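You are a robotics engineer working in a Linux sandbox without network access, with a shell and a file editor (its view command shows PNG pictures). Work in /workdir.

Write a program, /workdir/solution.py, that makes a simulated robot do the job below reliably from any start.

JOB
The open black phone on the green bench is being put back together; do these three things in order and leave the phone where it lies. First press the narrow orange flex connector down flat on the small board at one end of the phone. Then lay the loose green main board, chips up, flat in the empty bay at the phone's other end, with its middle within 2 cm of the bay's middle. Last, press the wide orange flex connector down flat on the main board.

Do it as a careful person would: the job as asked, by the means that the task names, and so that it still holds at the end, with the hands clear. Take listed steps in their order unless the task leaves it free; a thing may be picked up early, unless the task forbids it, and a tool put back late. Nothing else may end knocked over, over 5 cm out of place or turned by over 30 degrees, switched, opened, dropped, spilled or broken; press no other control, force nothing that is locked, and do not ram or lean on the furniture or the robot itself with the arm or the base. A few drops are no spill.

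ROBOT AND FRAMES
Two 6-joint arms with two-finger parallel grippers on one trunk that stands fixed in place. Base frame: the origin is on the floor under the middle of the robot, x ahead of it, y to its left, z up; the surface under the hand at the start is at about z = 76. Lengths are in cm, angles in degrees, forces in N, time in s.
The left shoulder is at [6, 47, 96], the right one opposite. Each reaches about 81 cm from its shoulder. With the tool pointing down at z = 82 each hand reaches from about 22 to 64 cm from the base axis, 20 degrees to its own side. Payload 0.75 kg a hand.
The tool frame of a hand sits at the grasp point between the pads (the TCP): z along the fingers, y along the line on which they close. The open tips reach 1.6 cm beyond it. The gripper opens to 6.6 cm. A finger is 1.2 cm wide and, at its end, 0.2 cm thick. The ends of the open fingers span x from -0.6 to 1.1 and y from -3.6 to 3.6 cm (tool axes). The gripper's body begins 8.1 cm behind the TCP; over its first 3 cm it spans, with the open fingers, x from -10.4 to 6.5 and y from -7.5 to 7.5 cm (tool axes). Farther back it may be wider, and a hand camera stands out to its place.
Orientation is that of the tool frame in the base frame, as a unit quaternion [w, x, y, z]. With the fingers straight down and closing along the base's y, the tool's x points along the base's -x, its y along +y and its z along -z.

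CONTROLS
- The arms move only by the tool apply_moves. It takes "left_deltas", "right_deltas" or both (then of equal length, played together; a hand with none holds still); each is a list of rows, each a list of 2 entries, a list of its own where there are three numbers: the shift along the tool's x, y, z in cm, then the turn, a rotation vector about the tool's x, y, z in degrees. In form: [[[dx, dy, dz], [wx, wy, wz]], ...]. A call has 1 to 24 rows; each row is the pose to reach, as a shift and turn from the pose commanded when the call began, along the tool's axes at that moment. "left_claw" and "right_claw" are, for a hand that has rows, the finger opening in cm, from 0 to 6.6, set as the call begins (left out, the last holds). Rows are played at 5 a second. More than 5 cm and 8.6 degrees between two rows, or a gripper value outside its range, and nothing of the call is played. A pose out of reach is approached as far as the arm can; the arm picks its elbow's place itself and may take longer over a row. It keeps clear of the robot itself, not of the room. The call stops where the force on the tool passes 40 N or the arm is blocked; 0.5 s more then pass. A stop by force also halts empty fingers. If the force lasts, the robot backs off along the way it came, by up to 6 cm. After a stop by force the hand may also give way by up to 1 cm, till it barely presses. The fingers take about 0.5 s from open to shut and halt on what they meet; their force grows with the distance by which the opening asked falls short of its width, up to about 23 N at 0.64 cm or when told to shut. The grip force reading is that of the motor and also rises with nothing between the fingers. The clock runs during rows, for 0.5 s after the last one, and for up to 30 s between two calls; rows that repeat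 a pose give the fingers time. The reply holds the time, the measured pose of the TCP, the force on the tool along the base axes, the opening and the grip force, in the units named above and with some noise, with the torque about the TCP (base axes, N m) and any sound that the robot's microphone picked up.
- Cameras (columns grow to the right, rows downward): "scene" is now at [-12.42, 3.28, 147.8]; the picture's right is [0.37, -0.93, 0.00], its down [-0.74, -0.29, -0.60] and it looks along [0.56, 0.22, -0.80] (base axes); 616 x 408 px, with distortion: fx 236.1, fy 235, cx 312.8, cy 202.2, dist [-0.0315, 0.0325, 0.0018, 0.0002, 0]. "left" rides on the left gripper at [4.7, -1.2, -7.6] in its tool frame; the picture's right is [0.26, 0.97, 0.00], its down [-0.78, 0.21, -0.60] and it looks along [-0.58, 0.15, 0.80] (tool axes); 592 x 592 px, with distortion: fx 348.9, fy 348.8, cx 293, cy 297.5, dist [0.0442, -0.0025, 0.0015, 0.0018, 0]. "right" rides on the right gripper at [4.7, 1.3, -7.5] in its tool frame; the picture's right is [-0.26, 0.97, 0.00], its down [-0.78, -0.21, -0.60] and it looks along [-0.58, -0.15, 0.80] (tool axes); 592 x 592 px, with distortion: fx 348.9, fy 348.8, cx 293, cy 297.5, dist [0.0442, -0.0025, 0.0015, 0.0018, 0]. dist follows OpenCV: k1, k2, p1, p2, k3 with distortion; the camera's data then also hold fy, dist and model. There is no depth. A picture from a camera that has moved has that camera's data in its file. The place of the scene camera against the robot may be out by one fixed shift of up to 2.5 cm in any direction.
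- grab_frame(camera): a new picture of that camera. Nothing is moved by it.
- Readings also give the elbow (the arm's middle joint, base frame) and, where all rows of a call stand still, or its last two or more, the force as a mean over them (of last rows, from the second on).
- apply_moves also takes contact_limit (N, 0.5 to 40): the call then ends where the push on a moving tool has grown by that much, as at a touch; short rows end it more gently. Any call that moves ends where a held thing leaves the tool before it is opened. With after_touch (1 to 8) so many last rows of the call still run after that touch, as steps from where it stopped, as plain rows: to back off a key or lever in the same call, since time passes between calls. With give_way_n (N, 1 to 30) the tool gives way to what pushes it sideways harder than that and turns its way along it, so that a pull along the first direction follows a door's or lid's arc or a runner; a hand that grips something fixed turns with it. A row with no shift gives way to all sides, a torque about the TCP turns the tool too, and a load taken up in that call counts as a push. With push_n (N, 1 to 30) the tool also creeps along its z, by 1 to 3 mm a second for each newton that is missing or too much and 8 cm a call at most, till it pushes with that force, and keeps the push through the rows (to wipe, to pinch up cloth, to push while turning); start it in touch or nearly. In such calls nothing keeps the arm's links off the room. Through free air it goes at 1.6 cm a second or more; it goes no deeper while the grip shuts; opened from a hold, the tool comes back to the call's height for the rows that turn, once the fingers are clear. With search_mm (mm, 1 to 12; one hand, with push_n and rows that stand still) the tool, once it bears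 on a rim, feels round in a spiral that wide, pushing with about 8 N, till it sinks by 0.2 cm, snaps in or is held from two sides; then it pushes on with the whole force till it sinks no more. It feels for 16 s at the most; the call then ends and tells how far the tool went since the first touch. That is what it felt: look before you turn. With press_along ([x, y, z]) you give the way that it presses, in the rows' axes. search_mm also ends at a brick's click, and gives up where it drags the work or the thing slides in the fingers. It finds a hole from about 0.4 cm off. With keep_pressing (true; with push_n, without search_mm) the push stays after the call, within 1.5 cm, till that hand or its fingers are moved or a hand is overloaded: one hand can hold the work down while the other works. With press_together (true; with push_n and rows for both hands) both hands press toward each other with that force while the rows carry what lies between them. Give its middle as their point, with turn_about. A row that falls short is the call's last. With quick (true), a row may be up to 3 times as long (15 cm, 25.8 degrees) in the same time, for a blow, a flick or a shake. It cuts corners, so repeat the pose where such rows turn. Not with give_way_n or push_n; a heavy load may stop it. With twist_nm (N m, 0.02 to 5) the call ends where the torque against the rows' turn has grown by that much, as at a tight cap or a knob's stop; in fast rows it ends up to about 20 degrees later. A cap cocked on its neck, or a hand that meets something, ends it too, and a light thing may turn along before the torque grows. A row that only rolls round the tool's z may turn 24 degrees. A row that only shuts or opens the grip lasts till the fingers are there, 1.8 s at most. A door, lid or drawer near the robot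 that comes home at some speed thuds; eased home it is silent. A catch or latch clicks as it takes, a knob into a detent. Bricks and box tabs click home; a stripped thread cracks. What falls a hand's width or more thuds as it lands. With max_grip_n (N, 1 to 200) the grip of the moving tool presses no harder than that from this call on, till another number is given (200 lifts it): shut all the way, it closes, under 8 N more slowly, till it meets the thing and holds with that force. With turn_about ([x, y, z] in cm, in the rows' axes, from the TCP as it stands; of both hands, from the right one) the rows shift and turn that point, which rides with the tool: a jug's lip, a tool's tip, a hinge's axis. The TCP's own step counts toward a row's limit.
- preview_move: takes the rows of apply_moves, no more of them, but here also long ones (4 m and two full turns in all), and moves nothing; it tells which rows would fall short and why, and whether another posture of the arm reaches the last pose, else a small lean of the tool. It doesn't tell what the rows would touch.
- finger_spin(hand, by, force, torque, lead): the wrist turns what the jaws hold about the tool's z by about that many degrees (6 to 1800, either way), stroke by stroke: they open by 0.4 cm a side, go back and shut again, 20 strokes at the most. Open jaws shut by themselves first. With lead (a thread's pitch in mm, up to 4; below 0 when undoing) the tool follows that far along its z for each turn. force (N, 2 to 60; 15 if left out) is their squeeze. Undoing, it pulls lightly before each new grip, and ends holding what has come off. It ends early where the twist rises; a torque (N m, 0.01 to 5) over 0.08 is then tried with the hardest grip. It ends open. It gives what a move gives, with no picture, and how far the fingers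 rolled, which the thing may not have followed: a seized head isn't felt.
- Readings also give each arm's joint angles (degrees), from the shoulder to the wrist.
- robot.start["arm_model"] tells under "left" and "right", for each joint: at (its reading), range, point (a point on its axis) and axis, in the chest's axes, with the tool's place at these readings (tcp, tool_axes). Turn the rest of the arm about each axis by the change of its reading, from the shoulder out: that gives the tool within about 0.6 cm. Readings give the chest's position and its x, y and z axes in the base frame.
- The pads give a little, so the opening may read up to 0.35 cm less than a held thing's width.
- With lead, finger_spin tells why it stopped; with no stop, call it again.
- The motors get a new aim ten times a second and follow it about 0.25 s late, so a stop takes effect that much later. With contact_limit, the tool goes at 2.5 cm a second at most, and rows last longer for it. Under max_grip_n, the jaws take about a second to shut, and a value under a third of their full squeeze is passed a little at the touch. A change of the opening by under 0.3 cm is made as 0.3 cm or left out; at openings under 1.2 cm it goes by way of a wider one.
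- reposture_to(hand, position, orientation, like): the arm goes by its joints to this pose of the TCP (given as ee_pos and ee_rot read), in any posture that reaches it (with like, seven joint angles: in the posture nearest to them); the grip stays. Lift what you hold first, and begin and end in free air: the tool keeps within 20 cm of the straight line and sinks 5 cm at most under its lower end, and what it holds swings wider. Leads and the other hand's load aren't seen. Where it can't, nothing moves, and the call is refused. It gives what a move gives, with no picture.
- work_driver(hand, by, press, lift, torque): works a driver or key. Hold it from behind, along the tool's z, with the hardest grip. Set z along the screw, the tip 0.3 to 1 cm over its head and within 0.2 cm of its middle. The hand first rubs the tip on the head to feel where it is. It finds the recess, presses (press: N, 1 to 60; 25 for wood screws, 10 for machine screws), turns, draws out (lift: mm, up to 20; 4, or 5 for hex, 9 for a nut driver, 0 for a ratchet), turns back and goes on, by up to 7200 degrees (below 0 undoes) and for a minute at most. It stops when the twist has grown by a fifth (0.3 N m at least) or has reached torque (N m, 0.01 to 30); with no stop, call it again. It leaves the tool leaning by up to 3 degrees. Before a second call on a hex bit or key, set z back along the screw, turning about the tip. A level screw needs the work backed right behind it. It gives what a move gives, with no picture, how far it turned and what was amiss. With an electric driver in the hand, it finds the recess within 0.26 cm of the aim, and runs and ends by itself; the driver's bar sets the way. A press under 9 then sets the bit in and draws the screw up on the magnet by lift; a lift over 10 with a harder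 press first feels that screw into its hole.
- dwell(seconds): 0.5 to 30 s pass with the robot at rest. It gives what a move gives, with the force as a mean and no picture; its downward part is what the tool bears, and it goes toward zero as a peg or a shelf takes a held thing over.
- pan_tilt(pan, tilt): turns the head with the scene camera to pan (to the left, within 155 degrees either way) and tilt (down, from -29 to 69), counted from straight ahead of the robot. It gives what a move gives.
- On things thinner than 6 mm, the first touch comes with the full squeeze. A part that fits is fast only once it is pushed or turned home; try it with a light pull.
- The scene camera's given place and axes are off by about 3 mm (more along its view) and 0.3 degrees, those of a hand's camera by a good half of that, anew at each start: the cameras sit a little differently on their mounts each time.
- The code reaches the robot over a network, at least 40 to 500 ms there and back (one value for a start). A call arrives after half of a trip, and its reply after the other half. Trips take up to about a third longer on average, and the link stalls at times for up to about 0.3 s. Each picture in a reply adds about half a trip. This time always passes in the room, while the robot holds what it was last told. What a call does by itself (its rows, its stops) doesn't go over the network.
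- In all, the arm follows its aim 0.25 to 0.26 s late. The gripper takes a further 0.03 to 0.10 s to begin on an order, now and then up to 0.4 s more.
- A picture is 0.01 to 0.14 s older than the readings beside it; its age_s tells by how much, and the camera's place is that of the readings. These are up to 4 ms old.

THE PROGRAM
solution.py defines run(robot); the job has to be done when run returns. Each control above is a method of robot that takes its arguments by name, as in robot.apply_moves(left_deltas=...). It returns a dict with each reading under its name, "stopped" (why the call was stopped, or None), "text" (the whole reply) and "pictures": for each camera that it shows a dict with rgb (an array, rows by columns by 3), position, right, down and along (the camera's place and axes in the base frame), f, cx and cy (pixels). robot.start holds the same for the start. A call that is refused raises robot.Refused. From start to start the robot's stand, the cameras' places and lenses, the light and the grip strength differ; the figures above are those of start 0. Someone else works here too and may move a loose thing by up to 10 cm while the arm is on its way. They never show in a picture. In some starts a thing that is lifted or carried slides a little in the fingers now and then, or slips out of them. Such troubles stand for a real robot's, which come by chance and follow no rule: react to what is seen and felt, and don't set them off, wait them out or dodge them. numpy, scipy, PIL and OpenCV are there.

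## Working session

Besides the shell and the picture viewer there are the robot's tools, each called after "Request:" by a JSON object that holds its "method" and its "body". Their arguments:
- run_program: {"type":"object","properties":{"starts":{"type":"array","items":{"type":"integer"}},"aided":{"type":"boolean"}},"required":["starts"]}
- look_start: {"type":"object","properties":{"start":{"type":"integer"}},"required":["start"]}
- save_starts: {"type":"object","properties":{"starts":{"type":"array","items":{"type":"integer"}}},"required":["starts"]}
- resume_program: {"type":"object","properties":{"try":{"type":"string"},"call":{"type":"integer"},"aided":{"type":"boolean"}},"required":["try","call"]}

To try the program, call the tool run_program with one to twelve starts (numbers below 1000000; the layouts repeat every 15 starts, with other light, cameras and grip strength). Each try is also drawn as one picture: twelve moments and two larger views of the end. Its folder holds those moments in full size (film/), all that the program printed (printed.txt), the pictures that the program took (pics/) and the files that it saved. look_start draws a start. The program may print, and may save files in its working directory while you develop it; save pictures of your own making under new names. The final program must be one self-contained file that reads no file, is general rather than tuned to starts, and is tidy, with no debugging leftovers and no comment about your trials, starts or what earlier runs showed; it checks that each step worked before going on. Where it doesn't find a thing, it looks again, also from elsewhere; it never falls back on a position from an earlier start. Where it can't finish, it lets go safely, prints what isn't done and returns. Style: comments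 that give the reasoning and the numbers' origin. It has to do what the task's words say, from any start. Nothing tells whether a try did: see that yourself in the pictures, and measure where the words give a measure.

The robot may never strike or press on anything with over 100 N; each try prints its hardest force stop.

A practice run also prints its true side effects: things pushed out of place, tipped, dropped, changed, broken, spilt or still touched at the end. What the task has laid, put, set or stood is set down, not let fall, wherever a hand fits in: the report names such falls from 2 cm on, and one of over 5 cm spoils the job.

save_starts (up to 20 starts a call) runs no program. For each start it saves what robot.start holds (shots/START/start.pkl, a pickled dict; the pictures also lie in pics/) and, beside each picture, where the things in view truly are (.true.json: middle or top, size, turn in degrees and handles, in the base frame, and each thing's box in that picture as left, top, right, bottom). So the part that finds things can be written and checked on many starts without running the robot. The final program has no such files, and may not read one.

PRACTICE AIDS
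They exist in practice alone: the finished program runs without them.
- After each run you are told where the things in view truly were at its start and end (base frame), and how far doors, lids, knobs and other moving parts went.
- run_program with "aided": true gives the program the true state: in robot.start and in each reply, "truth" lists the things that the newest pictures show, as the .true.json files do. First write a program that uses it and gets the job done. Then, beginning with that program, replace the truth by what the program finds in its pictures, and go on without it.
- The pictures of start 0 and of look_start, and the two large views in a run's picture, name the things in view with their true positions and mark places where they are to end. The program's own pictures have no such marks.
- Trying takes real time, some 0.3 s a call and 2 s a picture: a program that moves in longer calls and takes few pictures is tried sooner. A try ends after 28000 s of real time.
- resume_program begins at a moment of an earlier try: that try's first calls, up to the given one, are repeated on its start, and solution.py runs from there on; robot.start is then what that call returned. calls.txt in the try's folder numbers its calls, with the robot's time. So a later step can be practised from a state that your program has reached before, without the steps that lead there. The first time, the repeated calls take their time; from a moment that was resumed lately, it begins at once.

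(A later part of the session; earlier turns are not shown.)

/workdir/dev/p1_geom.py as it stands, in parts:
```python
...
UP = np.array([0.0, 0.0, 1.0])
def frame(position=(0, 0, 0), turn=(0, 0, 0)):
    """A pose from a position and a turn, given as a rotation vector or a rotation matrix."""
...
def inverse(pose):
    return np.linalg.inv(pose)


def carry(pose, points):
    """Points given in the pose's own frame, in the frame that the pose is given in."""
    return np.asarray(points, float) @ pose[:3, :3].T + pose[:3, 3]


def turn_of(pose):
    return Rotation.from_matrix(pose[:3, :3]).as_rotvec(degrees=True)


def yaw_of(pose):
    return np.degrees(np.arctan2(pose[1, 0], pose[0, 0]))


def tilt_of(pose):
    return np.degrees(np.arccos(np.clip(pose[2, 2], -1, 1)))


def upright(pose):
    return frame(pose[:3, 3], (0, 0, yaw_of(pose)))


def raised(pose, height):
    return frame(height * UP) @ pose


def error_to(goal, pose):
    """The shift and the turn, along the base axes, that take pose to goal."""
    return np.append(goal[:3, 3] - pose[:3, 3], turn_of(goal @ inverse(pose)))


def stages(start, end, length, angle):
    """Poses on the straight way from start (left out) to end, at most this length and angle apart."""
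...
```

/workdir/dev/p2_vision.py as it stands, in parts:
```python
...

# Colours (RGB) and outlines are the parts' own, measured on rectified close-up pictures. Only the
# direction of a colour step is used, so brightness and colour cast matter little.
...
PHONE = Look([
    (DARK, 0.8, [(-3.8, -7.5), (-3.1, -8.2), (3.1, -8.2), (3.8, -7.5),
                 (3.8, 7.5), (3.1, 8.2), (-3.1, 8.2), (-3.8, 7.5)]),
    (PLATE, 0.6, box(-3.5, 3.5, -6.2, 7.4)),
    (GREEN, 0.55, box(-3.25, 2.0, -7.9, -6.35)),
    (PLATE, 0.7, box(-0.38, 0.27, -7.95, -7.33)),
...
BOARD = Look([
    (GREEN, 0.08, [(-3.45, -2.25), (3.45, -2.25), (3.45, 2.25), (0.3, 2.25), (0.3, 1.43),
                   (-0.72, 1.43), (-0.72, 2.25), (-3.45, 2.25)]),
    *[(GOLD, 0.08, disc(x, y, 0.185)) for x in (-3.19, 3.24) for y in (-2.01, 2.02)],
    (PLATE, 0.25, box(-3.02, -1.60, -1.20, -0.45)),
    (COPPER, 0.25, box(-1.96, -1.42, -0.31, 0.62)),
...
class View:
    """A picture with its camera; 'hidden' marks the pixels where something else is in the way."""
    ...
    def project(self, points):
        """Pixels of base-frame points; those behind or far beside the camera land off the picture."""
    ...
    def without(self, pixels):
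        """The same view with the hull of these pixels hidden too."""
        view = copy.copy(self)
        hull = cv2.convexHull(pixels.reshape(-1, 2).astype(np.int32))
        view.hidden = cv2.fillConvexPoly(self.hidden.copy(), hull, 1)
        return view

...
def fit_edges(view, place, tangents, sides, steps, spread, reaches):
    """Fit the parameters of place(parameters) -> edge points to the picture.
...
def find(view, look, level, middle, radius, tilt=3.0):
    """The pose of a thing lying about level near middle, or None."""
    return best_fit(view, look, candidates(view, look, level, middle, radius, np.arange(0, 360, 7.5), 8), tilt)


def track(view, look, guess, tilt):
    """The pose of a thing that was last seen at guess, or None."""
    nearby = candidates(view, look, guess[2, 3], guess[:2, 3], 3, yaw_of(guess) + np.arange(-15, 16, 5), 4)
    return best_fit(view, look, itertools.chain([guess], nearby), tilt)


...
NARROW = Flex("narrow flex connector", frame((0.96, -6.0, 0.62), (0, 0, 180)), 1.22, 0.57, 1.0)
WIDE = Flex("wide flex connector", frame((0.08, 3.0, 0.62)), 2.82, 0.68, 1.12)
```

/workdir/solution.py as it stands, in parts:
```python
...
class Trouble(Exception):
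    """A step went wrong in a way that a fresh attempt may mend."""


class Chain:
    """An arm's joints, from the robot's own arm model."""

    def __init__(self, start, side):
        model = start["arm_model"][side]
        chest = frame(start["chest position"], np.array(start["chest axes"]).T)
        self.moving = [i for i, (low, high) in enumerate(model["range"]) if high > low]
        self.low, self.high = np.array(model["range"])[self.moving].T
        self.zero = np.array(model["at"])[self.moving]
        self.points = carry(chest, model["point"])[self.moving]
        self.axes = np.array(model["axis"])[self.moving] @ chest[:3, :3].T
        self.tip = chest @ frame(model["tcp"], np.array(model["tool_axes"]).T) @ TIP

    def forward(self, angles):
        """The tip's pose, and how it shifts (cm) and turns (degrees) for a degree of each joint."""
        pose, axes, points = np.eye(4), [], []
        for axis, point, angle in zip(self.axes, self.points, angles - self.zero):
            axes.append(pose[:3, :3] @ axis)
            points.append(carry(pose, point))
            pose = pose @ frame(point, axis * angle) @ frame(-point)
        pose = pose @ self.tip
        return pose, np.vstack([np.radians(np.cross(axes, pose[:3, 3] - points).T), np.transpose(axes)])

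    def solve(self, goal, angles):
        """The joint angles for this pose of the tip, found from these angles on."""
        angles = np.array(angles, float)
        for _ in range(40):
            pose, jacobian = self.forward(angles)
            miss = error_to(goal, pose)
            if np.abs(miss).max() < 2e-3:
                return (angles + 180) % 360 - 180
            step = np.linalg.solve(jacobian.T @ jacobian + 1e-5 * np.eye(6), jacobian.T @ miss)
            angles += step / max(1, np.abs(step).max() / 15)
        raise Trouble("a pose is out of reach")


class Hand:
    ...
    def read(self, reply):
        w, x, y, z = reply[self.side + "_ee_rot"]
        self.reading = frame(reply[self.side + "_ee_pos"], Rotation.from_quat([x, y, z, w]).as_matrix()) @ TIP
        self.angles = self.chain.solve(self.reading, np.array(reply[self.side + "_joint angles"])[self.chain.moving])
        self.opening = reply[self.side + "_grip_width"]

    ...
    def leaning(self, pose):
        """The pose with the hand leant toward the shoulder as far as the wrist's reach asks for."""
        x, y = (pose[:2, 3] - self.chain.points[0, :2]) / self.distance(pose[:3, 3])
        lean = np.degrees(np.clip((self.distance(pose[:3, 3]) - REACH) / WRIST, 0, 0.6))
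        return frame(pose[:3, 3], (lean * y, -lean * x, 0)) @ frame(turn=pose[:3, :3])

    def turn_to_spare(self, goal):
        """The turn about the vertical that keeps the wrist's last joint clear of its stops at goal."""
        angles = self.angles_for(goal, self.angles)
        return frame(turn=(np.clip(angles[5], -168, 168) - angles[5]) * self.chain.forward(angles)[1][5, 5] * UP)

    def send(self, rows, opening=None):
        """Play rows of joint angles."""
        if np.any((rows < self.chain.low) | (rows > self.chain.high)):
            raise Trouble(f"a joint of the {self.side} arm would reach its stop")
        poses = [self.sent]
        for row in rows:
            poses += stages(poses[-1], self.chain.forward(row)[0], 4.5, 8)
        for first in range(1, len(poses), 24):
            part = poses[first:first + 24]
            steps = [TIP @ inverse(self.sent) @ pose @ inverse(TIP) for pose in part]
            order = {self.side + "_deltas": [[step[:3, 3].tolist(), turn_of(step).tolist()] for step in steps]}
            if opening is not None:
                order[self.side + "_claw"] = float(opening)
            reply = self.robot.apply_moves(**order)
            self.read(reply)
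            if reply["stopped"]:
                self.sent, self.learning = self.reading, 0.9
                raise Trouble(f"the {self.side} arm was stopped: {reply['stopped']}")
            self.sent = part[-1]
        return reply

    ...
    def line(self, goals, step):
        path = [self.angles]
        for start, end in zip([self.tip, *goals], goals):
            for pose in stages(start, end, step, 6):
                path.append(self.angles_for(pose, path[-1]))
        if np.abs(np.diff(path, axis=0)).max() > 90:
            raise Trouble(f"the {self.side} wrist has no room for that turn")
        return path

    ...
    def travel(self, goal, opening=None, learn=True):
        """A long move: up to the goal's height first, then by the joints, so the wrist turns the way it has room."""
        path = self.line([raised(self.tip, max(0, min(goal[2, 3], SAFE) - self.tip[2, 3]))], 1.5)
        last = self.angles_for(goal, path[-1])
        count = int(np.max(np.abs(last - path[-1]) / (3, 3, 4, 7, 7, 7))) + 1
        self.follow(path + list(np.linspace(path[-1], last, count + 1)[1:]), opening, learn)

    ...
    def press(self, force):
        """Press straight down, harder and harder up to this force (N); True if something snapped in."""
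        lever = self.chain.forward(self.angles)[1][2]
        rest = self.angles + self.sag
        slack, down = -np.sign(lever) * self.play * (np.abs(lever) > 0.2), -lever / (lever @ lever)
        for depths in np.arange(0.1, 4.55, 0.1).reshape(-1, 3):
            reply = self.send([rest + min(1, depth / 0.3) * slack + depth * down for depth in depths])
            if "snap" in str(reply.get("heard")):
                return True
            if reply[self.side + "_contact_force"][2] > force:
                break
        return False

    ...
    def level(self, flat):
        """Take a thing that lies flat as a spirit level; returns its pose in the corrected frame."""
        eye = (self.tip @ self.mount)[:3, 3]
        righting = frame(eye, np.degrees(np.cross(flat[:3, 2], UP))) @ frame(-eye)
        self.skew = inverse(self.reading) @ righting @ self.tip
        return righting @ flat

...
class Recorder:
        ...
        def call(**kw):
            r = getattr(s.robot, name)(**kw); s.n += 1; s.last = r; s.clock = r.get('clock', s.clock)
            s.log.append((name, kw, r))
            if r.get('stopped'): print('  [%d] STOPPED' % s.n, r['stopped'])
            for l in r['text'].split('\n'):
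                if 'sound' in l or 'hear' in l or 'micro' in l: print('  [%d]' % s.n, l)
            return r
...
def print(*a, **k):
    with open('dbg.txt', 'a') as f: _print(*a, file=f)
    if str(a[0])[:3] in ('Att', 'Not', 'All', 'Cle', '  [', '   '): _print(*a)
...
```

```bash
cd /workdir && cat > dev/p3_arm.py <<'EOF'
# ---------------------------------------------------------------- arm and hand

# The tip lies midway between the fingers' ends: 1.6 cm beyond the TCP by the data sheet, and 0.31 cm
# along the tool's x by the hand camera. Its frame has z up while the fingers point down.
TIP = frame((0.31, 0, 1.6), np.diag([-1.0, 1.0, -1.0]))
OPEN = 6.6

# A finger as its camera sees it, in the tip's frame with y counted from the pad: the edges that show
# (start, end, way into the finger), and two cuts each through finger and knuckle, to mask them out.
FINGER_EDGES = [((-0.47, 0, 0.08), (0.47, 0, 0.08), (0, 1, 0)),
                ((0.47, 0, 0.08), (1.39, 0.25, 2.68), (0, 1, 0)),
                ((-0.47, 0.35, 0.08), (-1.01, 1.42, 2.68), (1, 0, 0))]
FINGER = np.array([[(-0.6, -0.1, 0), (0.6, -0.1, 0), (0.6, 0.45, 0), (-0.6, 0.45, 0)],
                   [(-1.2, -0.1, 2.7), (1.6, -0.1, 2.7), (1.6, 1.6, 2.7), (-1.2, 1.6, 2.7)]])
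KNUCKLE = np.array([[(-1.6, 1.0, 5.0), (0, 1.0, 5.0), (0, 2.8, 5.0), (-1.6, 2.8, 5.0)],
                    [(-1.8, 1.0, 5.6), (0, 1.0, 5.6), (0, 2.8, 5.6), (-1.8, 2.8, 5.6)]])

# The soft joints in degrees, from the shoulder to the wrist, as the gaps between command and reading
# give them. A joint rests SAG short of its command under the arm's weight, and friction holds it
# until the command is a further PLAY away. Both are first guesses that each long move refines.
SAG = np.array([0.0, -0.7, 0.3, 0.0, 0.0, 0.0])
PLAY = np.array([0.15, 1.2, 0.4, 0.2, 0.22, 0.2])
SLIP = np.array([0.08, 0.15, 0.2, 0.2, 0.25, 0.25])  # less travel isn't worth breaking a joint loose
MOBILITY = np.array([0.2, 0.4, 0.5, 0.15, 0.25, 0.4])  # each joint's share in a fine correction

REACH = 57.0  # from the shoulder with the hand upright; at 60 the arm model has the elbow straight
WRIST = 21.6  # from the wrist to the tip, by the arm model
BENCH = 76.0  # as the task gives it; heights that matter are taken from the things themselves
SAFE = BENCH + 10  # clears all that lies on the bench, also while the wrist swings round


class Trouble(Exception):
    """A step went wrong in a way that a fresh attempt may mend."""


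class Chain:
    """An arm's joints, from the robot's own arm model."""

    def __init__(self, start, side):
        model = start["arm_model"][side]
        chest = frame(start["chest position"], np.array(start["chest axes"]).T)
        self.moving = [i for i, (low, high) in enumerate(model["range"]) if high > low]
        self.low, self.high = np.array(model["range"])[self.moving].T
        self.zero = np.array(model["at"])[self.moving]
        self.points = carry(chest, model["point"])[self.moving]
        self.axes = np.array(model["axis"])[self.moving] @ chest[:3, :3].T
        self.tip = chest @ frame(model["tcp"], np.array(model["tool_axes"]).T) @ TIP

    def forward(self, angles):
        """The tip's pose, and how it shifts (cm) and turns (degrees) for a degree of each joint."""
        pose, axes, points = np.eye(4), [], []
        for axis, point, angle in zip(self.axes, self.points, angles - self.zero):
            axes.append(pose[:3, :3] @ axis)
            points.append(carry(pose, point))
            pose = pose @ frame(point, axis * angle) @ frame(-point)
        pose = pose @ self.tip
        return pose, np.vstack([np.radians(np.cross(axes, pose[:3, 3] - points).T), np.transpose(axes)])

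    def solve(self, goal, angles):
        """The joint angles for this pose of the tip, found from these angles on."""
        angles = np.array(angles, float)
        for _ in range(40):
            pose, jacobian = self.forward(angles)
            miss = error_to(goal, pose)
            if np.abs(miss).max() < 2e-3:
                return (angles + 180) % 360 - 180
            step = np.linalg.solve(jacobian.T @ jacobian + 1e-5 * np.eye(6), jacobian.T @ miss)
            angles += step / max(1, np.abs(step).max() / 15)
        raise Trouble("a pose is out of reach")


class Hand:
    """An arm with its gripper and camera.

    Moves are planned in joint angles, since sag and friction act joint by joint. 'reading' is the tip
    as the motors tell it, 'skew' takes that to the levelled tip, 'sent' is the pose last commanded,
    and 'mount' is the camera's pose seen from the tip.
    """

    def __init__(self, robot, side):
        self.robot, self.side = robot, side
        self.chain = Chain(robot.start, side)
        self.skew = np.eye(4)
        self.read(robot.start)
        self.sent = self.reading
        self.sag, self.play, self.learning = SAG, PLAY, 0.5
        self.mount, self.mount_share = None, -1
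        self.calibrate(View(robot.start["pictures"][side]))

    # -- where it is and where it gets to

    @property
    def tip(self):
        return self.reading @ self.skew

    def read(self, reply):
        """Take in a reply. The joint angles come rounded, so they are worked out anew from the finer pose."""
        w, x, y, z = reply[self.side + "_ee_rot"]
        self.reading = frame(reply[self.side + "_ee_pos"], Rotation.from_quat([x, y, z, w]).as_matrix()) @ TIP
        self.angles = self.chain.solve(self.reading, np.array(reply[self.side + "_joint angles"])[self.chain.moving])
        self.opening = reply[self.side + "_grip_width"]

    def angles_for(self, goal, near):
        return self.chain.solve(goal @ inverse(self.skew), near)

    def distance(self, point):
        """How far a point is from the shoulder, seen from above."""
        return np.linalg.norm(point[:2] - self.chain.points[0, :2])

    def within_reach(self, pose):
        """The pose, drawn toward the shoulder until the upright hand reaches it."""
        shoulder, pose = self.chain.points[0, :2], pose.copy()
        pose[:2, 3] = shoulder + (pose[:2, 3] - shoulder) * min(1, REACH / self.distance(pose[:3, 3]))
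        return pose

    def leaning(self, pose):
        """The pose with the hand leant toward the shoulder as far as the wrist's reach asks for."""
        x, y = (pose[:2, 3] - self.chain.points[0, :2]) / self.distance(pose[:3, 3])
        lean = np.degrees(np.clip((self.distance(pose[:3, 3]) - REACH) / WRIST, 0, 0.6))
        return frame(pose[:3, 3], (lean * y, -lean * x, 0)) @ frame(turn=pose[:3, :3])

    def turn_to_spare(self, goal):
        """The turn about the vertical that keeps the wrist's last joint clear of its stops at goal."""
        angles = self.angles_for(goal, self.angles)
        return frame(turn=(np.clip(angles[5], -168, 168) - angles[5]) * self.chain.forward(angles)[1][5, 5] * UP)

    # -- moving

    def send(self, rows, opening=None):
        """Command rows of joint angles, cut up to keep within 5 cm and 8.6 degrees a row and 24 rows a call."""
        if np.any((rows < self.chain.low) | (rows > self.chain.high)):
            raise Trouble(f"a joint of the {self.side} arm would reach its stop")
        poses = [self.sent]
        for row in rows:
            poses += stages(poses[-1], self.chain.forward(row)[0], 4.5, 8)
        for first in range(1, len(poses), 24):
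            part = poses[first:first + 24]
            steps = [TIP @ inverse(self.sent) @ pose @ inverse(TIP) for pose in part]
            order = {self.side + "_deltas": [[step[:3, 3].tolist(), turn_of(step).tolist()] for step in steps]}
            if opening is not None:
                order[self.side + "_claw"] = float(opening)
            reply = self.robot.apply_moves(**order)
            self.read(reply)
            if reply["stopped"]:
                # The command is unknown after a stop: what is off then is learnt away in the next move.
                self.sent, self.learning = self.reading, 0.9
                raise Trouble(f"the {self.side} arm was stopped: {reply['stopped']}")
            self.sent = part[-1]
        return reply

    def follow(self, path, opening, learn):
        """Take the joints along a path, each led by its play in the way that it goes.

        Where a joint starts or turns back, an extra row winds up its lead on the spot, so that all
        joints set off together and the tip keeps to its line. At the end the lead is taken out, which
        leaves the arm at rest inside its friction. With learn, what each travelled joint is then short
        by corrects its sag and play; moves that may end in touch must not learn.
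        """
        rows, way, mark, run = [], np.zeros(6), path[0], np.zeros(6)
        slides = np.ptp(path, axis=0) > SLIP
        for before, after in zip(path, path[1:]):
            moves = slides & (np.abs(after - mark) > 0.05)
            new_way = np.where(moves, np.sign(after - mark), way)
            run = np.where(new_way == way, run, 0) + moves * (after - mark)
            if np.any(np.abs(new_way - way) * self.play > 0.4):
                rows.append(before + self.sag + new_way * self.play)
            way, mark = new_way, np.where(moves, after, mark)
            rows.append(after + self.sag + way * self.play)
        self.send(rows + [rows[-1]] * 2 + [path[-1] + self.sag], opening)  # two rows cover the 0.25 s of lag
        if learn:
            short = np.clip(path[-1] - self.angles, -3 * self.learning, 3 * self.learning) * (np.abs(run) > 0.3)
            self.sag = self.sag + self.learning * short
            self.play = np.clip(self.play + 0.12 * way * short, 0.6 * PLAY, 2 * PLAY)
            self.learning = max(0.25, 0.8 * self.learning)

    def line(self, goals, step):
        """Joint angles along straight lines through the goals, at most step apart."""
        path = [self.angles]
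        for start, end in zip([self.tip, *goals], goals):
            for pose in stages(start, end, step, 6):
                path.append(self.angles_for(pose, path[-1]))
        if np.abs(np.diff(path, axis=0)).max() > 90:
            raise Trouble(f"the {self.side} wrist has no room for that turn")
        return path

    def move(self, *goals, step=2.5, opening=None, learn=True):
        """A straight move through the goals; step is the way in each fifth of a second."""
        self.follow(self.line(goals, step), opening, learn)

    def travel(self, goal, opening=None, learn=True):
        """A long move: up to the goal's height first, then by the joints, so the wrist turns the way it has room."""
        path = self.line([raised(self.tip, max(0, min(goal[2, 3], SAFE) - self.tip[2, 3]))], 1.5)
        last = self.angles_for(goal, path[-1])
        count = int(np.max(np.abs(last - path[-1]) / (3, 3, 4, 7, 7, 7))) + 1  # about one full row each
        self.follow(path + list(np.linspace(path[-1], last, count + 1)[1:]), opening, learn)

    def grip(self, opening):
        """Set the opening; four rows at rest give the fingers their half second and their delay."""
        self.send([self.chain.solve(self.sent, self.angles)] * 4, opening)

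    def creep(self, goal, tolerance):
        """Close the last millimetres by the readings, to within tolerance (three shifts, three turns).

        Each joint that has to move is led by a little less than its play, and by more the longer it
        sticks. So it slips by a small step instead of jumping past the goal.
        """
        waited, last = np.zeros(6), np.zeros(6)
        for _ in range(20):
            miss = error_to(goal, self.tip)
            if np.all(np.abs(miss) < tolerance):
                break
            system = np.vstack([self.chain.forward(self.angles)[1] / tolerance[:, None], np.diag(1 / MOBILITY)])
            wanted = np.linalg.lstsq(system, np.append(miss / tolerance, np.zeros(6)), rcond=None)[0]
            waited, last = np.where(wanted * last > 0, waited + 1, 0), wanted
            limit = self.play * (0.8 + 0.04 * waited) + 0.5 * np.abs(wanted)
            self.send([self.angles + self.sag + np.clip(10 * wanted, -limit, limit)])
        self.send([self.angles + self.sag])

    def press(self, force):
        """Press straight down, harder and harder up to this force; True if something snapped in.

        Each joint is wound up in step with its lever on the tip's height. That is the load of a purely
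        vertical push, so the fingers don't shove the phone, which slides easily, to one side.
        """
        lever = self.chain.forward(self.angles)[1][2]
        rest = self.angles + self.sag
        slack, down = -np.sign(lever) * self.play * (np.abs(lever) > 0.2), -lever / (lever @ lever)
        for depths in np.arange(0.1, 4.55, 0.1).reshape(-1, 3):  # a few newtons more in each call
            reply = self.send([rest + min(1, depth / 0.3) * slack + depth * down for depth in depths])
            if "snap" in str(reply.get("heard")):
                return True
            if reply[self.side + "_contact_force"][2] > force:
                break
        return False

    # -- seeing

    def view(self, picture=None):
        """A picture of the hand's camera, placed by the calibrated mount and with the fingers masked out."""
        view = View(picture or self.robot.grab_frame(camera=self.side)["pictures"][self.side])
        if self.mount_share < 0.95 and self.opening > OPEN - 0.1:
            self.calibrate(view)
        view.pose = self.tip @ self.mount
        for sign in (-1, 1):
            for part in (FINGER, KNUCKLE):
                end, shaft = view.project(carry(self.tip, (part + (0, self.opening / 2, 0)) * (1, sign, 1)))
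                view = view.without(np.array([end, end + 8 * (shaft - end)]))  # on to the picture's border
        return view

    def level(self, flat):
        """Take a thing that lies flat as a spirit level; returns its pose in the corrected frame.

        The hand truly leans some degrees against its readings, which would put one finger lower than
        the other by more than the board is thick.
        """
        eye = (self.tip @ self.mount)[:3, 3]
        righting = frame(eye, np.degrees(np.cross(flat[:3, 2], UP))) @ frame(-eye)
        self.skew = inverse(self.reading) @ righting @ self.tip
        return righting @ flat

    def calibrate(self, view):
        """Find the camera's place against the open fingers from their outline, and keep the best fit.

        The given place is out by a millimetre or two, which is more than the bay forgives.
        """
        view = copy.copy(view)
        view.pose = inverse(self.reading) @ view.pose
        shares = (np.arange(14)[:, None] + 1) / 15
        points, tangents, sides = [], [], []
        for mirror in (np.array([1, -1, 1]), np.array([1, 1, 1])):
            for start, end, inward in map(np.array, FINGER_EDGES):
                points.extend((start + shares * (end - start) + (0, self.opening / 2, 0)) * mirror)
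                tangents.extend([(end - start) * mirror] * len(shares))
                sides.extend([inward * mirror] * len(shares))
        points, tangents, sides = map(np.array, (points, tangents, sides))
        darker = np.full(points.shape, -3 ** -0.5)
        # The fingers are nearly black: capping the brightness wipes out the background's edges for the wide search.
        rgb, view.rgb = view.rgb, np.minimum(view.rgb.max(axis=2, keepdims=True), 90).repeat(3, axis=2)
        rough, _, _ = fit_edges(view, lambda shift: points + shift, tangents, sides, darker, [0.3] * 3,
                                (20, 16, 12, 12, 8, 8))
        view.rgb = rgb
        fine, _, fitting = fit_edges(view, lambda shift: points + rough + shift, tangents, sides, darker, [0.3] * 3,
                                     (5, 4, 3, 2, 2))
        if fitting.mean() > self.mount_share:
            self.mount, self.mount_share = frame(-rough - fine) @ view.pose, fitting.mean()


EOF
cat > dev/p4_job.py <<'EOF'
# ---------------------------------------------------------------- the job

# Sizes here are the parts' own, from the same fits as their outlines. The board is 6.9 x 4.5 cm and
# 0.3 cm thick with its chips. Over the bench, the phone's rim stands 0.9 cm, the rib between bay and
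# battery well 0.6 cm, and the tile that the loose board lies on 1.2 cm.

# The hand works turned half round against the thing: its camera then stands beyond the fingers and
# looks back at them, and sees the fingertips, the board and the phone in one picture.
BACKWARD = frame(turn=(0, 0, 180))
# The board is pinched across its short side, near one end, so that the finger on the side of the
# wide flex comes down beside that flex (1.4 cm either way of the middle) and not on it.
GRIP = frame((-2.5, 0, 0)) @ BACKWARD
SQUEEZE = 3.6  # over 0.64 cm short of the board's width, which gives the full grip
CORNERS = np.array([(x, y, 0) for x in (-3.45, 3.45) for y in (-2.25, 2.25)])
BOARD_BOX = np.vstack([1.04 * CORNERS, 1.04 * CORNERS + 0.3 * UP])
BAY = frame((-0.1, 5.55, 0.29))  # the seated board in the phone's frame
# Viewpoints for a search with the left hand (mirrored for the right). They span what it reaches of
# the bench, closely enough for their pictures to overlap.
MIDDLE = np.array([39, 6])
SPOTS = np.array([(x, y) for x in (30, 39, 48) for y in (-12, 0, 13, 26)])
ATTEMPTS = 10


class Thing:
    """Something to be found: about how high it lies, whether it always lies flat, and where it was last seen."""

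    def __init__(self, name, look, level, flat):
        self.name, self.look, self.level, self.flat, self.pose = name, look, level, flat, None


class Job:
    def __init__(self, robot):
        self.hands = [Hand(robot, "left"), Hand(robot, "right")]
        # The board may lie on the bench or on the tile, so it is first sought at a height between the two.
        self.phone, self.board = Thing("phone", PHONE, BENCH, True), Thing("main board", BOARD, BENCH + 0.7, False)
        self.hand = None  # the hand at work; the other one is parked
        self.held = None  # the board's pose seen from the tip, while it is held
        self.board_rest = None  # where the board was first picked up: a safe place to lay it back
        self.snapped = False  # whether the board was heard to snap into its bay
        for hand in self.hands:
            view = hand.view(robot.start["pictures"][hand.side])
            for thing in (self.phone, self.board):
                if thing.pose is None:
                    thing.pose = find(view, thing.look, thing.level, view.pose[:2, 3] + (8, 0), 20)

    # -- seeing

    def uncovered(self, view, thing):
        """The view for fitting a thing: the board's own edges must not be taken for the phone's."""
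        if thing is self.board or self.board.pose is None:
            return view
        return view.without(view.project(carry(self.board.pose, BOARD_BOX)))

    def look(self, *things):
        """Find the things anew in a fresh picture; a held board is also checked for having slid."""
        view = self.hand.view()
        if self.held is not None:
            self.board.pose = self.hand.tip @ self.held
        for thing in things:
            guess, tilt = (upright(thing.pose), 0.5) if thing.flat else (thing.pose, 4)
            pose = track(self.uncovered(view, thing), thing.look, guess, tilt)
            if pose is None:
                raise Trouble(f"the {thing.name} isn't where it was")
            thing.pose = pose
        if self.held is not None:
            self.held = inverse(self.hand.tip) @ self.board.pose
            self.check_hold()
        return view

    def seek(self, thing):
        """Get a close look at a thing: where it was last seen, then from higher up, then all over the bench."""
        hand = self.hand
        close, high = 9, 17  # the phone just fills the picture; a move by 10 cm is still in it

        def go_over(spot, height):
            hand.travel(hand.within_reach(frame((spot[0] - 1, spot[1], BENCH + height)) @ BACKWARD), OPEN)

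        mirror = (1, 1 if hand.side == "left" else -1)
        last = MIDDLE * mirror if thing.pose is None else thing.pose[:2, 3]
        spots = sorted(SPOTS * mirror, key=lambda spot: np.linalg.norm(spot - last))
        for spot, height in [(last, close)] + [(spot, high) for spot in [last] + spots]:
            go_over(spot, height)
            pose = find(self.uncovered(hand.view(), thing), thing.look, thing.level, spot, height + 2,
                        tilt=3 if thing.flat else 8)
            if pose is not None:
                thing.pose = hand.level(pose) if thing.flat else pose
                if height == high:
                    go_over(thing.pose[:2, 3], close)
                    self.look(thing)
                return
        thing.pose = None
        raise Trouble(f"the {thing.name} is nowhere to be seen")

    def place_of(self, thing, point=(0, 0, 0)):
        """Where a point of a thing is. If that isn't known, the hands take turns at searching."""
        if thing.pose is None:
            self.use(self.hands[self.hand is self.hands[0]])
            self.seek(thing)
        return carry(thing.pose, point)

    # -- moving

    def park(self, hand):
        """Take a hand up and out to its own side, clear of the work and of the other arm."""
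        hand.travel(frame((32, 27 if hand.side == "left" else -27, BENCH + 20)) @ BACKWARD, OPEN, learn=False)

    def use(self, hand):
        if hand is not self.hand:
            self.park(self.hands[hand is self.hands[0]])
            self.hand = hand

    def use_nearest(self, *points):
        self.use(min(self.hands, key=lambda hand: max(map(hand.distance, points))))

    def on_phone(self, point):
        """The tip's pose at a point of the phone's frame."""
        return self.hand.leaning(upright(self.phone.pose) @ frame(point) @ BACKWARD)

    def align(self, things, goal, tolerance, step=2.5, opening=None):
        """Move and look in turn until the tip is at goal(), which follows what is seen.

        A plain move lands within about 0.3 cm; less than that is crept. If three moves don't get there,
        something is in the way, and more of them would only shove it.
        """
        tolerance = np.append(np.broadcast_to(tolerance, 3), np.array([2, 2, 1]) + 2 * np.min(tolerance))
        moves = 0
        for attempt in range(8):
            miss = np.abs(error_to(goal(), self.hand.tip))
            if attempt and np.all(miss < tolerance):
                return
            if np.any(miss > np.maximum(tolerance, 0.3)) or not attempt and opening is not None:
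                moves += 1
                if moves > 3:
                    break
                self.hand.move(goal(), step=step, opening=opening)
            else:
                self.hand.creep(goal(), 0.6 * tolerance)
            self.look(*things)
        raise Trouble(f"the {self.hand.side} hand doesn't get to its place")

    def back_off(self, height=3):
        self.hand.move(raised(self.hand.tip, height), step=0.5)

    def let_go(self):
        """Come to a clean slate: a held board is laid back where it came from, and the empty hand goes up."""
        if self.hand is None:
            return
        if self.held is not None and self.holds_board():
            self.back_off(1)
            goal = self.board_rest @ inverse(self.held)
            self.hand.travel(raised(goal, 1.2))
            self.hand.move(raised(goal, 0.1 + self.jut()), step=0.3, learn=False)
            self.board.pose = self.board_rest
        if self.held is not None and self.hand.opening > SQUEEZE + 0.2:
            self.hand.grip(min(OPEN, self.hand.opening + 0.6))  # no wider: the fingers may be down beside the phone
        self.held = None
        if self.hand.tip[2, 3] < BENCH + 3:
            self.back_off()

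    # -- the flex connectors

    def flex_angle(self, flex):
        """How far a flex stands up. A look from one side tells the angle best; straight on is the second choice."""
        x, y, _ = carry(flex.hinge, (0, 0.5, 0))
        for shift in (2, 0):
            self.hand.move(self.on_phone((x + shift, y, 4)), opening=OPEN)
            angle = flex.angle(self.look(self.phone), self.phone.pose)
            if angle is not None:
                return angle
        raise Trouble(f"the {flex.name} can't be made out")

    def press_flex(self, flex):
        """Lay a flex over and press it flat with the shut fingers.

        It may stand nearly upright, where a push from above would only buckle it. So the fingers come
        down behind its hinge and sweep it forward, 0.75 cm up, before they go down on its end.
        """
        def over(length, height):
            return self.on_phone(carry(flex.hinge, (0, length, height)))

        aim = 0.62 * flex.length  # where the strip at its end begins
        self.align([self.phone], lambda: over(-1.2, 2.2), 0.4, opening=0)
        self.align([self.phone], lambda: over(-1.2, 0.75), (0.3, 0.35, 0.2), step=0.5)
        self.align([self.phone], lambda: over(aim, 0.75), (0.2, 0.15, 0.3), step=0.4)
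        self.hand.move(over(aim, -0.05), step=0.2, learn=False)
        self.hand.press(8)  # a firm finger's push, clear of the friction in the force reading
        self.look(self.phone)
        x, y, z = (inverse(self.phone.pose @ flex.hinge) @ self.hand.tip)[:3, 3]
        self.back_off()
        if abs(x) > flex.width / 2 + 0.2 or not 0.25 < y < flex.length + 0.15 or z > 0.2:
            raise Trouble(f"the fingers didn't take the {flex.name} all the way down")
        angle = self.flex_angle(flex)
        if angle > 8:  # its end would be 0.15 cm up, which the camera tells safely from flat
            raise Trouble(f"the {flex.name} still stands at {angle:.0f} degrees")

    # -- taking the main board

    def holds_board(self):
        return abs(self.hand.opening - 4.45) < 0.35  # the board's width, less what the pads give

    def jut(self):
        """How far the fingers' ends stand out below the held board."""
        return max(0, -inverse(self.held)[2, 3])

    def check_hold(self):
        """The board must sit so that the finger still passes the wide flex and the board still gets under it."""
        x, y, z = (inverse(self.held @ GRIP))[:3, 3]
        if not self.holds_board():
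            raise Trouble("the main board isn't between the fingers")
        if abs(x) > 0.9 or not -0.3 < z < 0.35 or tilt_of(self.held) > 12:
            raise Trouble("the main board sits badly in the fingers")

    def pick_board(self):
        """Pinch the board by its edges, with the fingers' ends down on what it lies on, and lift it."""
        hand = self.hand
        grip = GRIP @ hand.turn_to_spare(self.board.pose @ GRIP)

        def over(height):
            return raised(self.board.pose, height) @ grip

        hand.travel(over(3.5), 5.5)  # half a centimetre of room on either side
        self.look(self.board)
        self.align([self.board], lambda: over(0.8), (0.3, 0.2, 0.25), step=0.7)
        # The card is under a millimetre thick: aim a little too low, and see that the ends got below its top.
        for attempt in range(3):
            if attempt:
                hand.creep(over(-0.05), np.array([0.25, 0.25, 0.07, 2, 2, 2]))
            else:
                hand.move(over(-0.12), step=0.25, learn=False)
            self.look(self.board)
            _, y, z = (inverse(over(0)) @ hand.tip)[:3, 3]
            if abs(y) > 0.5 or z < 0.06:
                break
        if abs(y) > 0.5 or z > 0.22:
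            raise Trouble("the fingers didn't get down beside the main board")
        if self.board_rest is None:
            self.board_rest = self.board.pose
        self.held, self.snapped = inverse(grip), False
        hand.grip(SQUEEZE)
        self.look(self.board)
        self.back_off(0.8)
        self.look(self.board)

    def wedged(self):
        """Whether the board has slipped aslant into the gap at the phone's end, where no finger fits beside it."""
        corners = carry(inverse(self.phone.pose) @ self.board.pose, CORNERS)
        x, y, _ = corners[np.argsort(corners[:, 2])[:2]].mean(axis=0)
        return tilt_of(self.board.pose) > 12 and abs(x) < 4 and 8 < y < 12

    def draw_out(self):
        """Work a wedged board out with the shut fingers; points are (beyond its far edge, over the bench)."""
        away = np.sign(self.board.pose[:3, 1] @ self.phone.pose[:3, 1])

        def at(beyond, height):
            x, y, _ = carry(self.board.pose, (0, 2.25 * away, 0.3))
            edge = frame((x, y, self.phone.pose[2, 3]), (0, 0, yaw_of(self.board.pose)))
            return edge @ frame((0, beyond * away, height)) @ BACKWARD

        if self.board.pose[2, 1] * away > 0:  # it leans on the tile: tip it down there and drag it on
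            way = [(-0.6, 2.6), (-0.6, 1.0), (1.4, 1.0)]
        else:  # it leans on the phone: ease the tile aside, get behind the low edge and push it up the rim
            way = [(-0.8, 0.95), (0.8, 0.55), (0.8, 0.1), (-1.5, 0.1)]
        self.align([self.board], lambda: at(way[0][0], 3), 0.4, opening=0)
        self.align([self.board], lambda: at(*way[0]), 0.2, step=0.5)
        self.hand.move(*[at(*point) for point in way[1:]], step=0.2, learn=False)
        self.back_off()

    # -- laying it in the bay

    def slide_in(self):
        """Slide the held board into its bay, near edge first, and let go of it there.

        The wide flex overhangs the bay, so a board lowered from above would trap it. The near edge
        (y and z in the phone's frame) comes down beyond the flex's end, at y = 4.1, and goes in under it.
        The slope keeps the far finger above the rim; the last stages rise so that the near finger, which
        ends over the rib, clears that too. The board then sinks about 0.4 cm as the fingers open.
        """
        def board_at(y, z, slope=8):
            slanted = frame((BAY[0, 3], y, z), (slope, 0, 0)) @ frame((0, 2.25, 0))
            return upright(self.phone.pose) @ slanted @ inverse(self.held)

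        things = [self.board, self.phone]
        self.hand.travel(board_at(5.2, 1.9))
        self.look(*things)
        self.align(things, lambda: board_at(4.8, 1.25), (0.15, 0.3, 0.2), step=0.4)
        self.align(things, lambda: board_at(4.7, 0.64), (0.15, 0.3, 0.12), step=0.3)
        self.align(things, lambda: board_at(3.75, 0.64), (0.15, 0.25, 0.25), step=0.3)
        self.align(things, lambda: board_at(3.5, 0.85 + self.jut(), 4), (0.15, 0.2, 0.17), step=0.3)
        self.align(things, lambda: board_at(3.32, 0.85 + self.jut(), 4), (0.14, 0.1, 0.15), step=0.3)
        self.held = None
        self.hand.grip(self.hand.opening + 0.4)  # just over the least change that the gripper makes
        self.look(*things)
        self.back_off()

    def lie(self):
        """The board's corners in the bay's frame."""
        return carry(inverse(self.phone.pose @ BAY) @ self.board.pose, CORNERS)

    def at_bay(self):
        """Whether the board is near enough to be nudged home. One that dips into the bay can't be pinched."""
        shifts = self.lie() - CORNERS
        return np.abs(shifts[:, :2]).max() < (2.8 if shifts[:, 2].min() < 0.3 else 1.2)

    def nudge(self):
        """Push the board's most overhanging edge back into the bay with the side of the shut fingers."""
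        corners = self.lie()
        overhang = (corners - CORNERS) * np.sign(CORNERS)
        corner, axis = np.unravel_index(overhang[:, :2].argmax(), (4, 2))
        outward = np.eye(3)[axis] * np.sign(CORNERS[corner])
        # Toward the corner, so the push also turns the board straight; on the flex's side, beside the flex.
        spot = CORNERS[corner] * np.where(outward, 1, 0.7 if outward[1] < 0 else 0.4)
        edge = carry(inverse(self.phone.pose) @ self.board.pose, spot)
        start = edge + outward * ((0.47, 0.35)[axis] + 0.35)  # half the fingers' size that way, and some room
        end = start - outward * (0.7 + overhang[corner, axis])
        end[2] = 0.67 if outward[1] < 0 else 1.04  # just over rib or rim, so as not to drag the phone along
        start[2] = max(end[2], edge[2] - 0.1)
        self.align([self.phone], lambda: self.on_phone(start + 1.5 * UP), 0.4, opening=0)
        self.align([self.phone], lambda: self.on_phone(start), (0.2, 0.2, 0.06), step=0.4)
        self.hand.move(self.on_phone(end), step=0.15, learn=False)
        self.look(self.phone)
        self.back_off()

    def in_bay(self):
        """Look whether all four corners lie inside the bay and lower than the rib or rim would hold them."""
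        self.hand.move(self.on_phone((-2, 4.5, 4)), opening=OPEN)
        self.look(self.board, self.phone)
        shifts = self.lie() - CORNERS
        return np.abs(shifts[:, :2]).max() < 0.25 and shifts[:, 2].max() < 0.32

    def is_home(self):
        """Look whether the board is seated. Loose, it rides 0.12 cm higher; if it snapped, a looser match will do."""
        return self.in_bay() and self.lie()[:, 2].mean() < (0.1 if self.snapped else 0.055)

    def push_home(self):
        """The board is a push fit: press its middle till it snaps in, within the 30 N that such fits take."""
        def over(height):
            return self.on_phone(carry(BAY, (0, 0, height)))

        self.align([self.phone], lambda: over(1.8), 0.4, opening=0)
        self.align([self.phone], lambda: over(0.8), (0.2, 0.15, 0.25), step=0.4)
        self.hand.move(over(0.3), step=0.2, learn=False)
        self.snapped = self.hand.press(26)
        self.back_off()

    def seat_board(self):
        """Get the board flat into the bay, and only then press it: one that lies on the rim would be bent."""
        nudges = 0
        while not self.in_bay():
            if nudges == 4 or not self.at_bay():
                raise Trouble("the main board doesn't lie flat in its bay")
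            self.nudge()
            nudges += 1
        if not self.snapped:
            self.push_home()
        if not self.is_home():
            self.snapped = False
            raise Trouble("the main board hasn't gone home in its bay")

    # -- the three steps

    def narrow_step(self):
        self.use_nearest(self.place_of(self.phone, NARROW.hinge[:3, 3]))
        self.seek(self.phone)
        self.press_flex(NARROW)

    def board_step(self):
        """Begins by looking how the board lies, so it also mends a slip and checks a board that is already in."""
        self.use_nearest(self.place_of(self.phone, BAY[:3, 3]), self.place_of(self.board))
        self.seek(self.phone)
        self.seek(self.board)
        if self.wedged():
            self.draw_out()
            self.seek(self.board)
        if not self.at_bay():
            self.pick_board()
            self.slide_in()
        self.seat_board()

    def wide_step(self):
        self.press_flex(WIDE)
        if not self.is_home():
            raise Trouble("the main board no longer lies flat in its bay")

    def finish(self):
        self.let_go()
        self.park(self.hand)


def run(robot):
    job = Job(robot)
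    steps = [("press the narrow flex connector down", job.narrow_step),
             ("lay the main board in its bay", job.board_step),
             ("press the wide flex connector down", job.wide_step)]
    done, failures = 0, [0] * len(steps)
    while done < len(steps) and max(failures) < ATTEMPTS:
        name, step = steps[done]
        try:
            job.let_go()
            step()
            done += 1
        except (Trouble, robot.Refused) as trouble:
            failures[done] += 1
            print(f"Attempt {failures[done]} to {name} failed: {trouble}.")
            done = min(done, 1)  # the wide flex is only pressed on a board that was just seen to be seated
    for _ in range(ATTEMPTS):
        try:
            job.finish()
            break
        except (Trouble, robot.Refused) as trouble:
            print(f"Clearing the hand was held up: {trouble}.")
    left = [name for name, _ in steps[done:]]
    print(f"Not done: {'; '.join(left)}." if left else "All three steps are done.")
EOF
cat dev/p1_geom.py dev/p2_vision.py dev/p3_arm.py dev/p4_job.py > solution.py && python3 -m py_compile solution.py && awk 'length>120{print FILENAME": "FNR": "length}' solution.py; wc -l solution.py; python3 -m pyflakes solution.py 2>&1 | head; grep -n -B3 -A1 '^# -----' solution.py
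```

```text
1088 solution.py
python3.13: No module named pyflakes
14-import numpy as np
15-from scipy.spatial.transform import Rotation
16-
17:# ---------------------------------------------------------------- poses
18-
--
70-            for share in np.arange(1, count + 1) / count]
71-
72-
73:# ---------------------------------------------------------------- what the things look like
74-
--
169-], spacing=0.2, rough=1)
170-
171-
172:# ---------------------------------------------------------------- pictures
173-
--
387-WIDE = Flex("wide flex connector", frame((0.08, 3.0, 0.62)), 2.82, 0.68, 1.12)
388-
389-
390:# ---------------------------------------------------------------- arm and hand
391-
--
674-            self.mount, self.mount_share = frame(-rough - fine) @ view.pose, fitting.mean()
675-
676-
677:# ---------------------------------------------------------------- the job
678-
```

```bash
cd /workdir && cat > /tmp/cmp.py <<'EOF'
import ast,sys,difflib
def norm(p):
    t=ast.parse(open(p).read())
    for n in ast.walk(t):
        if isinstance(n,(ast.FunctionDef,ast.ClassDef,ast.Module)) and n.body and isinstance(n.body[0],ast.Expr) and isinstance(getattr(n.body[0],'value',None),ast.Constant):
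            n.body=n.body[1:]
    return ast.unparse(t).splitlines()
for f in ['p1_geom','p2_vision','p3_arm','p4_job']:
    print('==',f)
    for l in difflib.unified_diff(norm(f'dev/bak/{f}.py'),norm(f'dev/{f}.py'),lineterm='',n=0): print(l)
EOF
python3 /tmp/cmp.py
```

```text
== p1_geom
== p2_vision
--- 
+++ 
@@ -77 +77,2 @@
-        view.hidden = cv2.fillConvexPoly(self.hidden.copy(), cv2.convexHull(pixels.reshape(-1, 2).astype(np.int32)), 1)
+        hull = cv2.convexHull(pixels.reshape(-1, 2).astype(np.int32))
+        view.hidden = cv2.fillConvexPoly(self.hidden.copy(), hull, 1)
== p3_arm
== p4_job
--- 
+++ 
@@ -2,0 +3 @@
+SQUEEZE = 3.6
@@ -6,2 +7,2 @@
-SPOTS = [(38, 0), (38, 13), (48, 0), (48, 13), (29, 0), (29, 13), (38, -12), (38, 26), (48, 26), (29, 26)]
-SQUEEZE = 3.6
+MIDDLE = np.array([39, 6])
+SPOTS = np.array([(x, y) for x in (30, 39, 48) for y in (-12, 0, 13, 26)])
@@ -52 +53,4 @@
-        last = np.array(SPOTS[0]) if thing.pose is None else thing.pose[:2, 3]
+        close, high = (9, 17)
+
+        def go_over(spot, height):
+            hand.travel(hand.within_reach(frame((spot[0] - 1, spot[1], BENCH + height)) @ BACKWARD), OPEN)
@@ -54,3 +58,4 @@
-        spots = sorted(np.array(SPOTS) * mirror, key=lambda spot: np.linalg.norm(spot - last))
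-        for spot, height in [(last, 9)] + [(spot, 17) for spot in [last] + spots]:
-            hand.travel(hand.within_reach(frame((spot[0] - 1, spot[1], BENCH + height)) @ BACKWARD), OPEN)
+        last = MIDDLE * mirror if thing.pose is None else thing.pose[:2, 3]
+        spots = sorted(SPOTS * mirror, key=lambda spot: np.linalg.norm(spot - last))
+        for spot, height in [(last, close)] + [(spot, high) for spot in [last] + spots]:
+            go_over(spot, height)
@@ -60,5 +65,3 @@
-                if height == 9:
-                    return
-                last = thing.pose[:2, 3]
-                hand.travel(hand.within_reach(frame((last[0] - 1, last[1], BENCH + 9)) @ BACKWARD), OPEN)
-                self.look(thing)
+                if height == high:
+                    go_over(thing.pose[:2, 3], close)
+                    self.look(thing)
```

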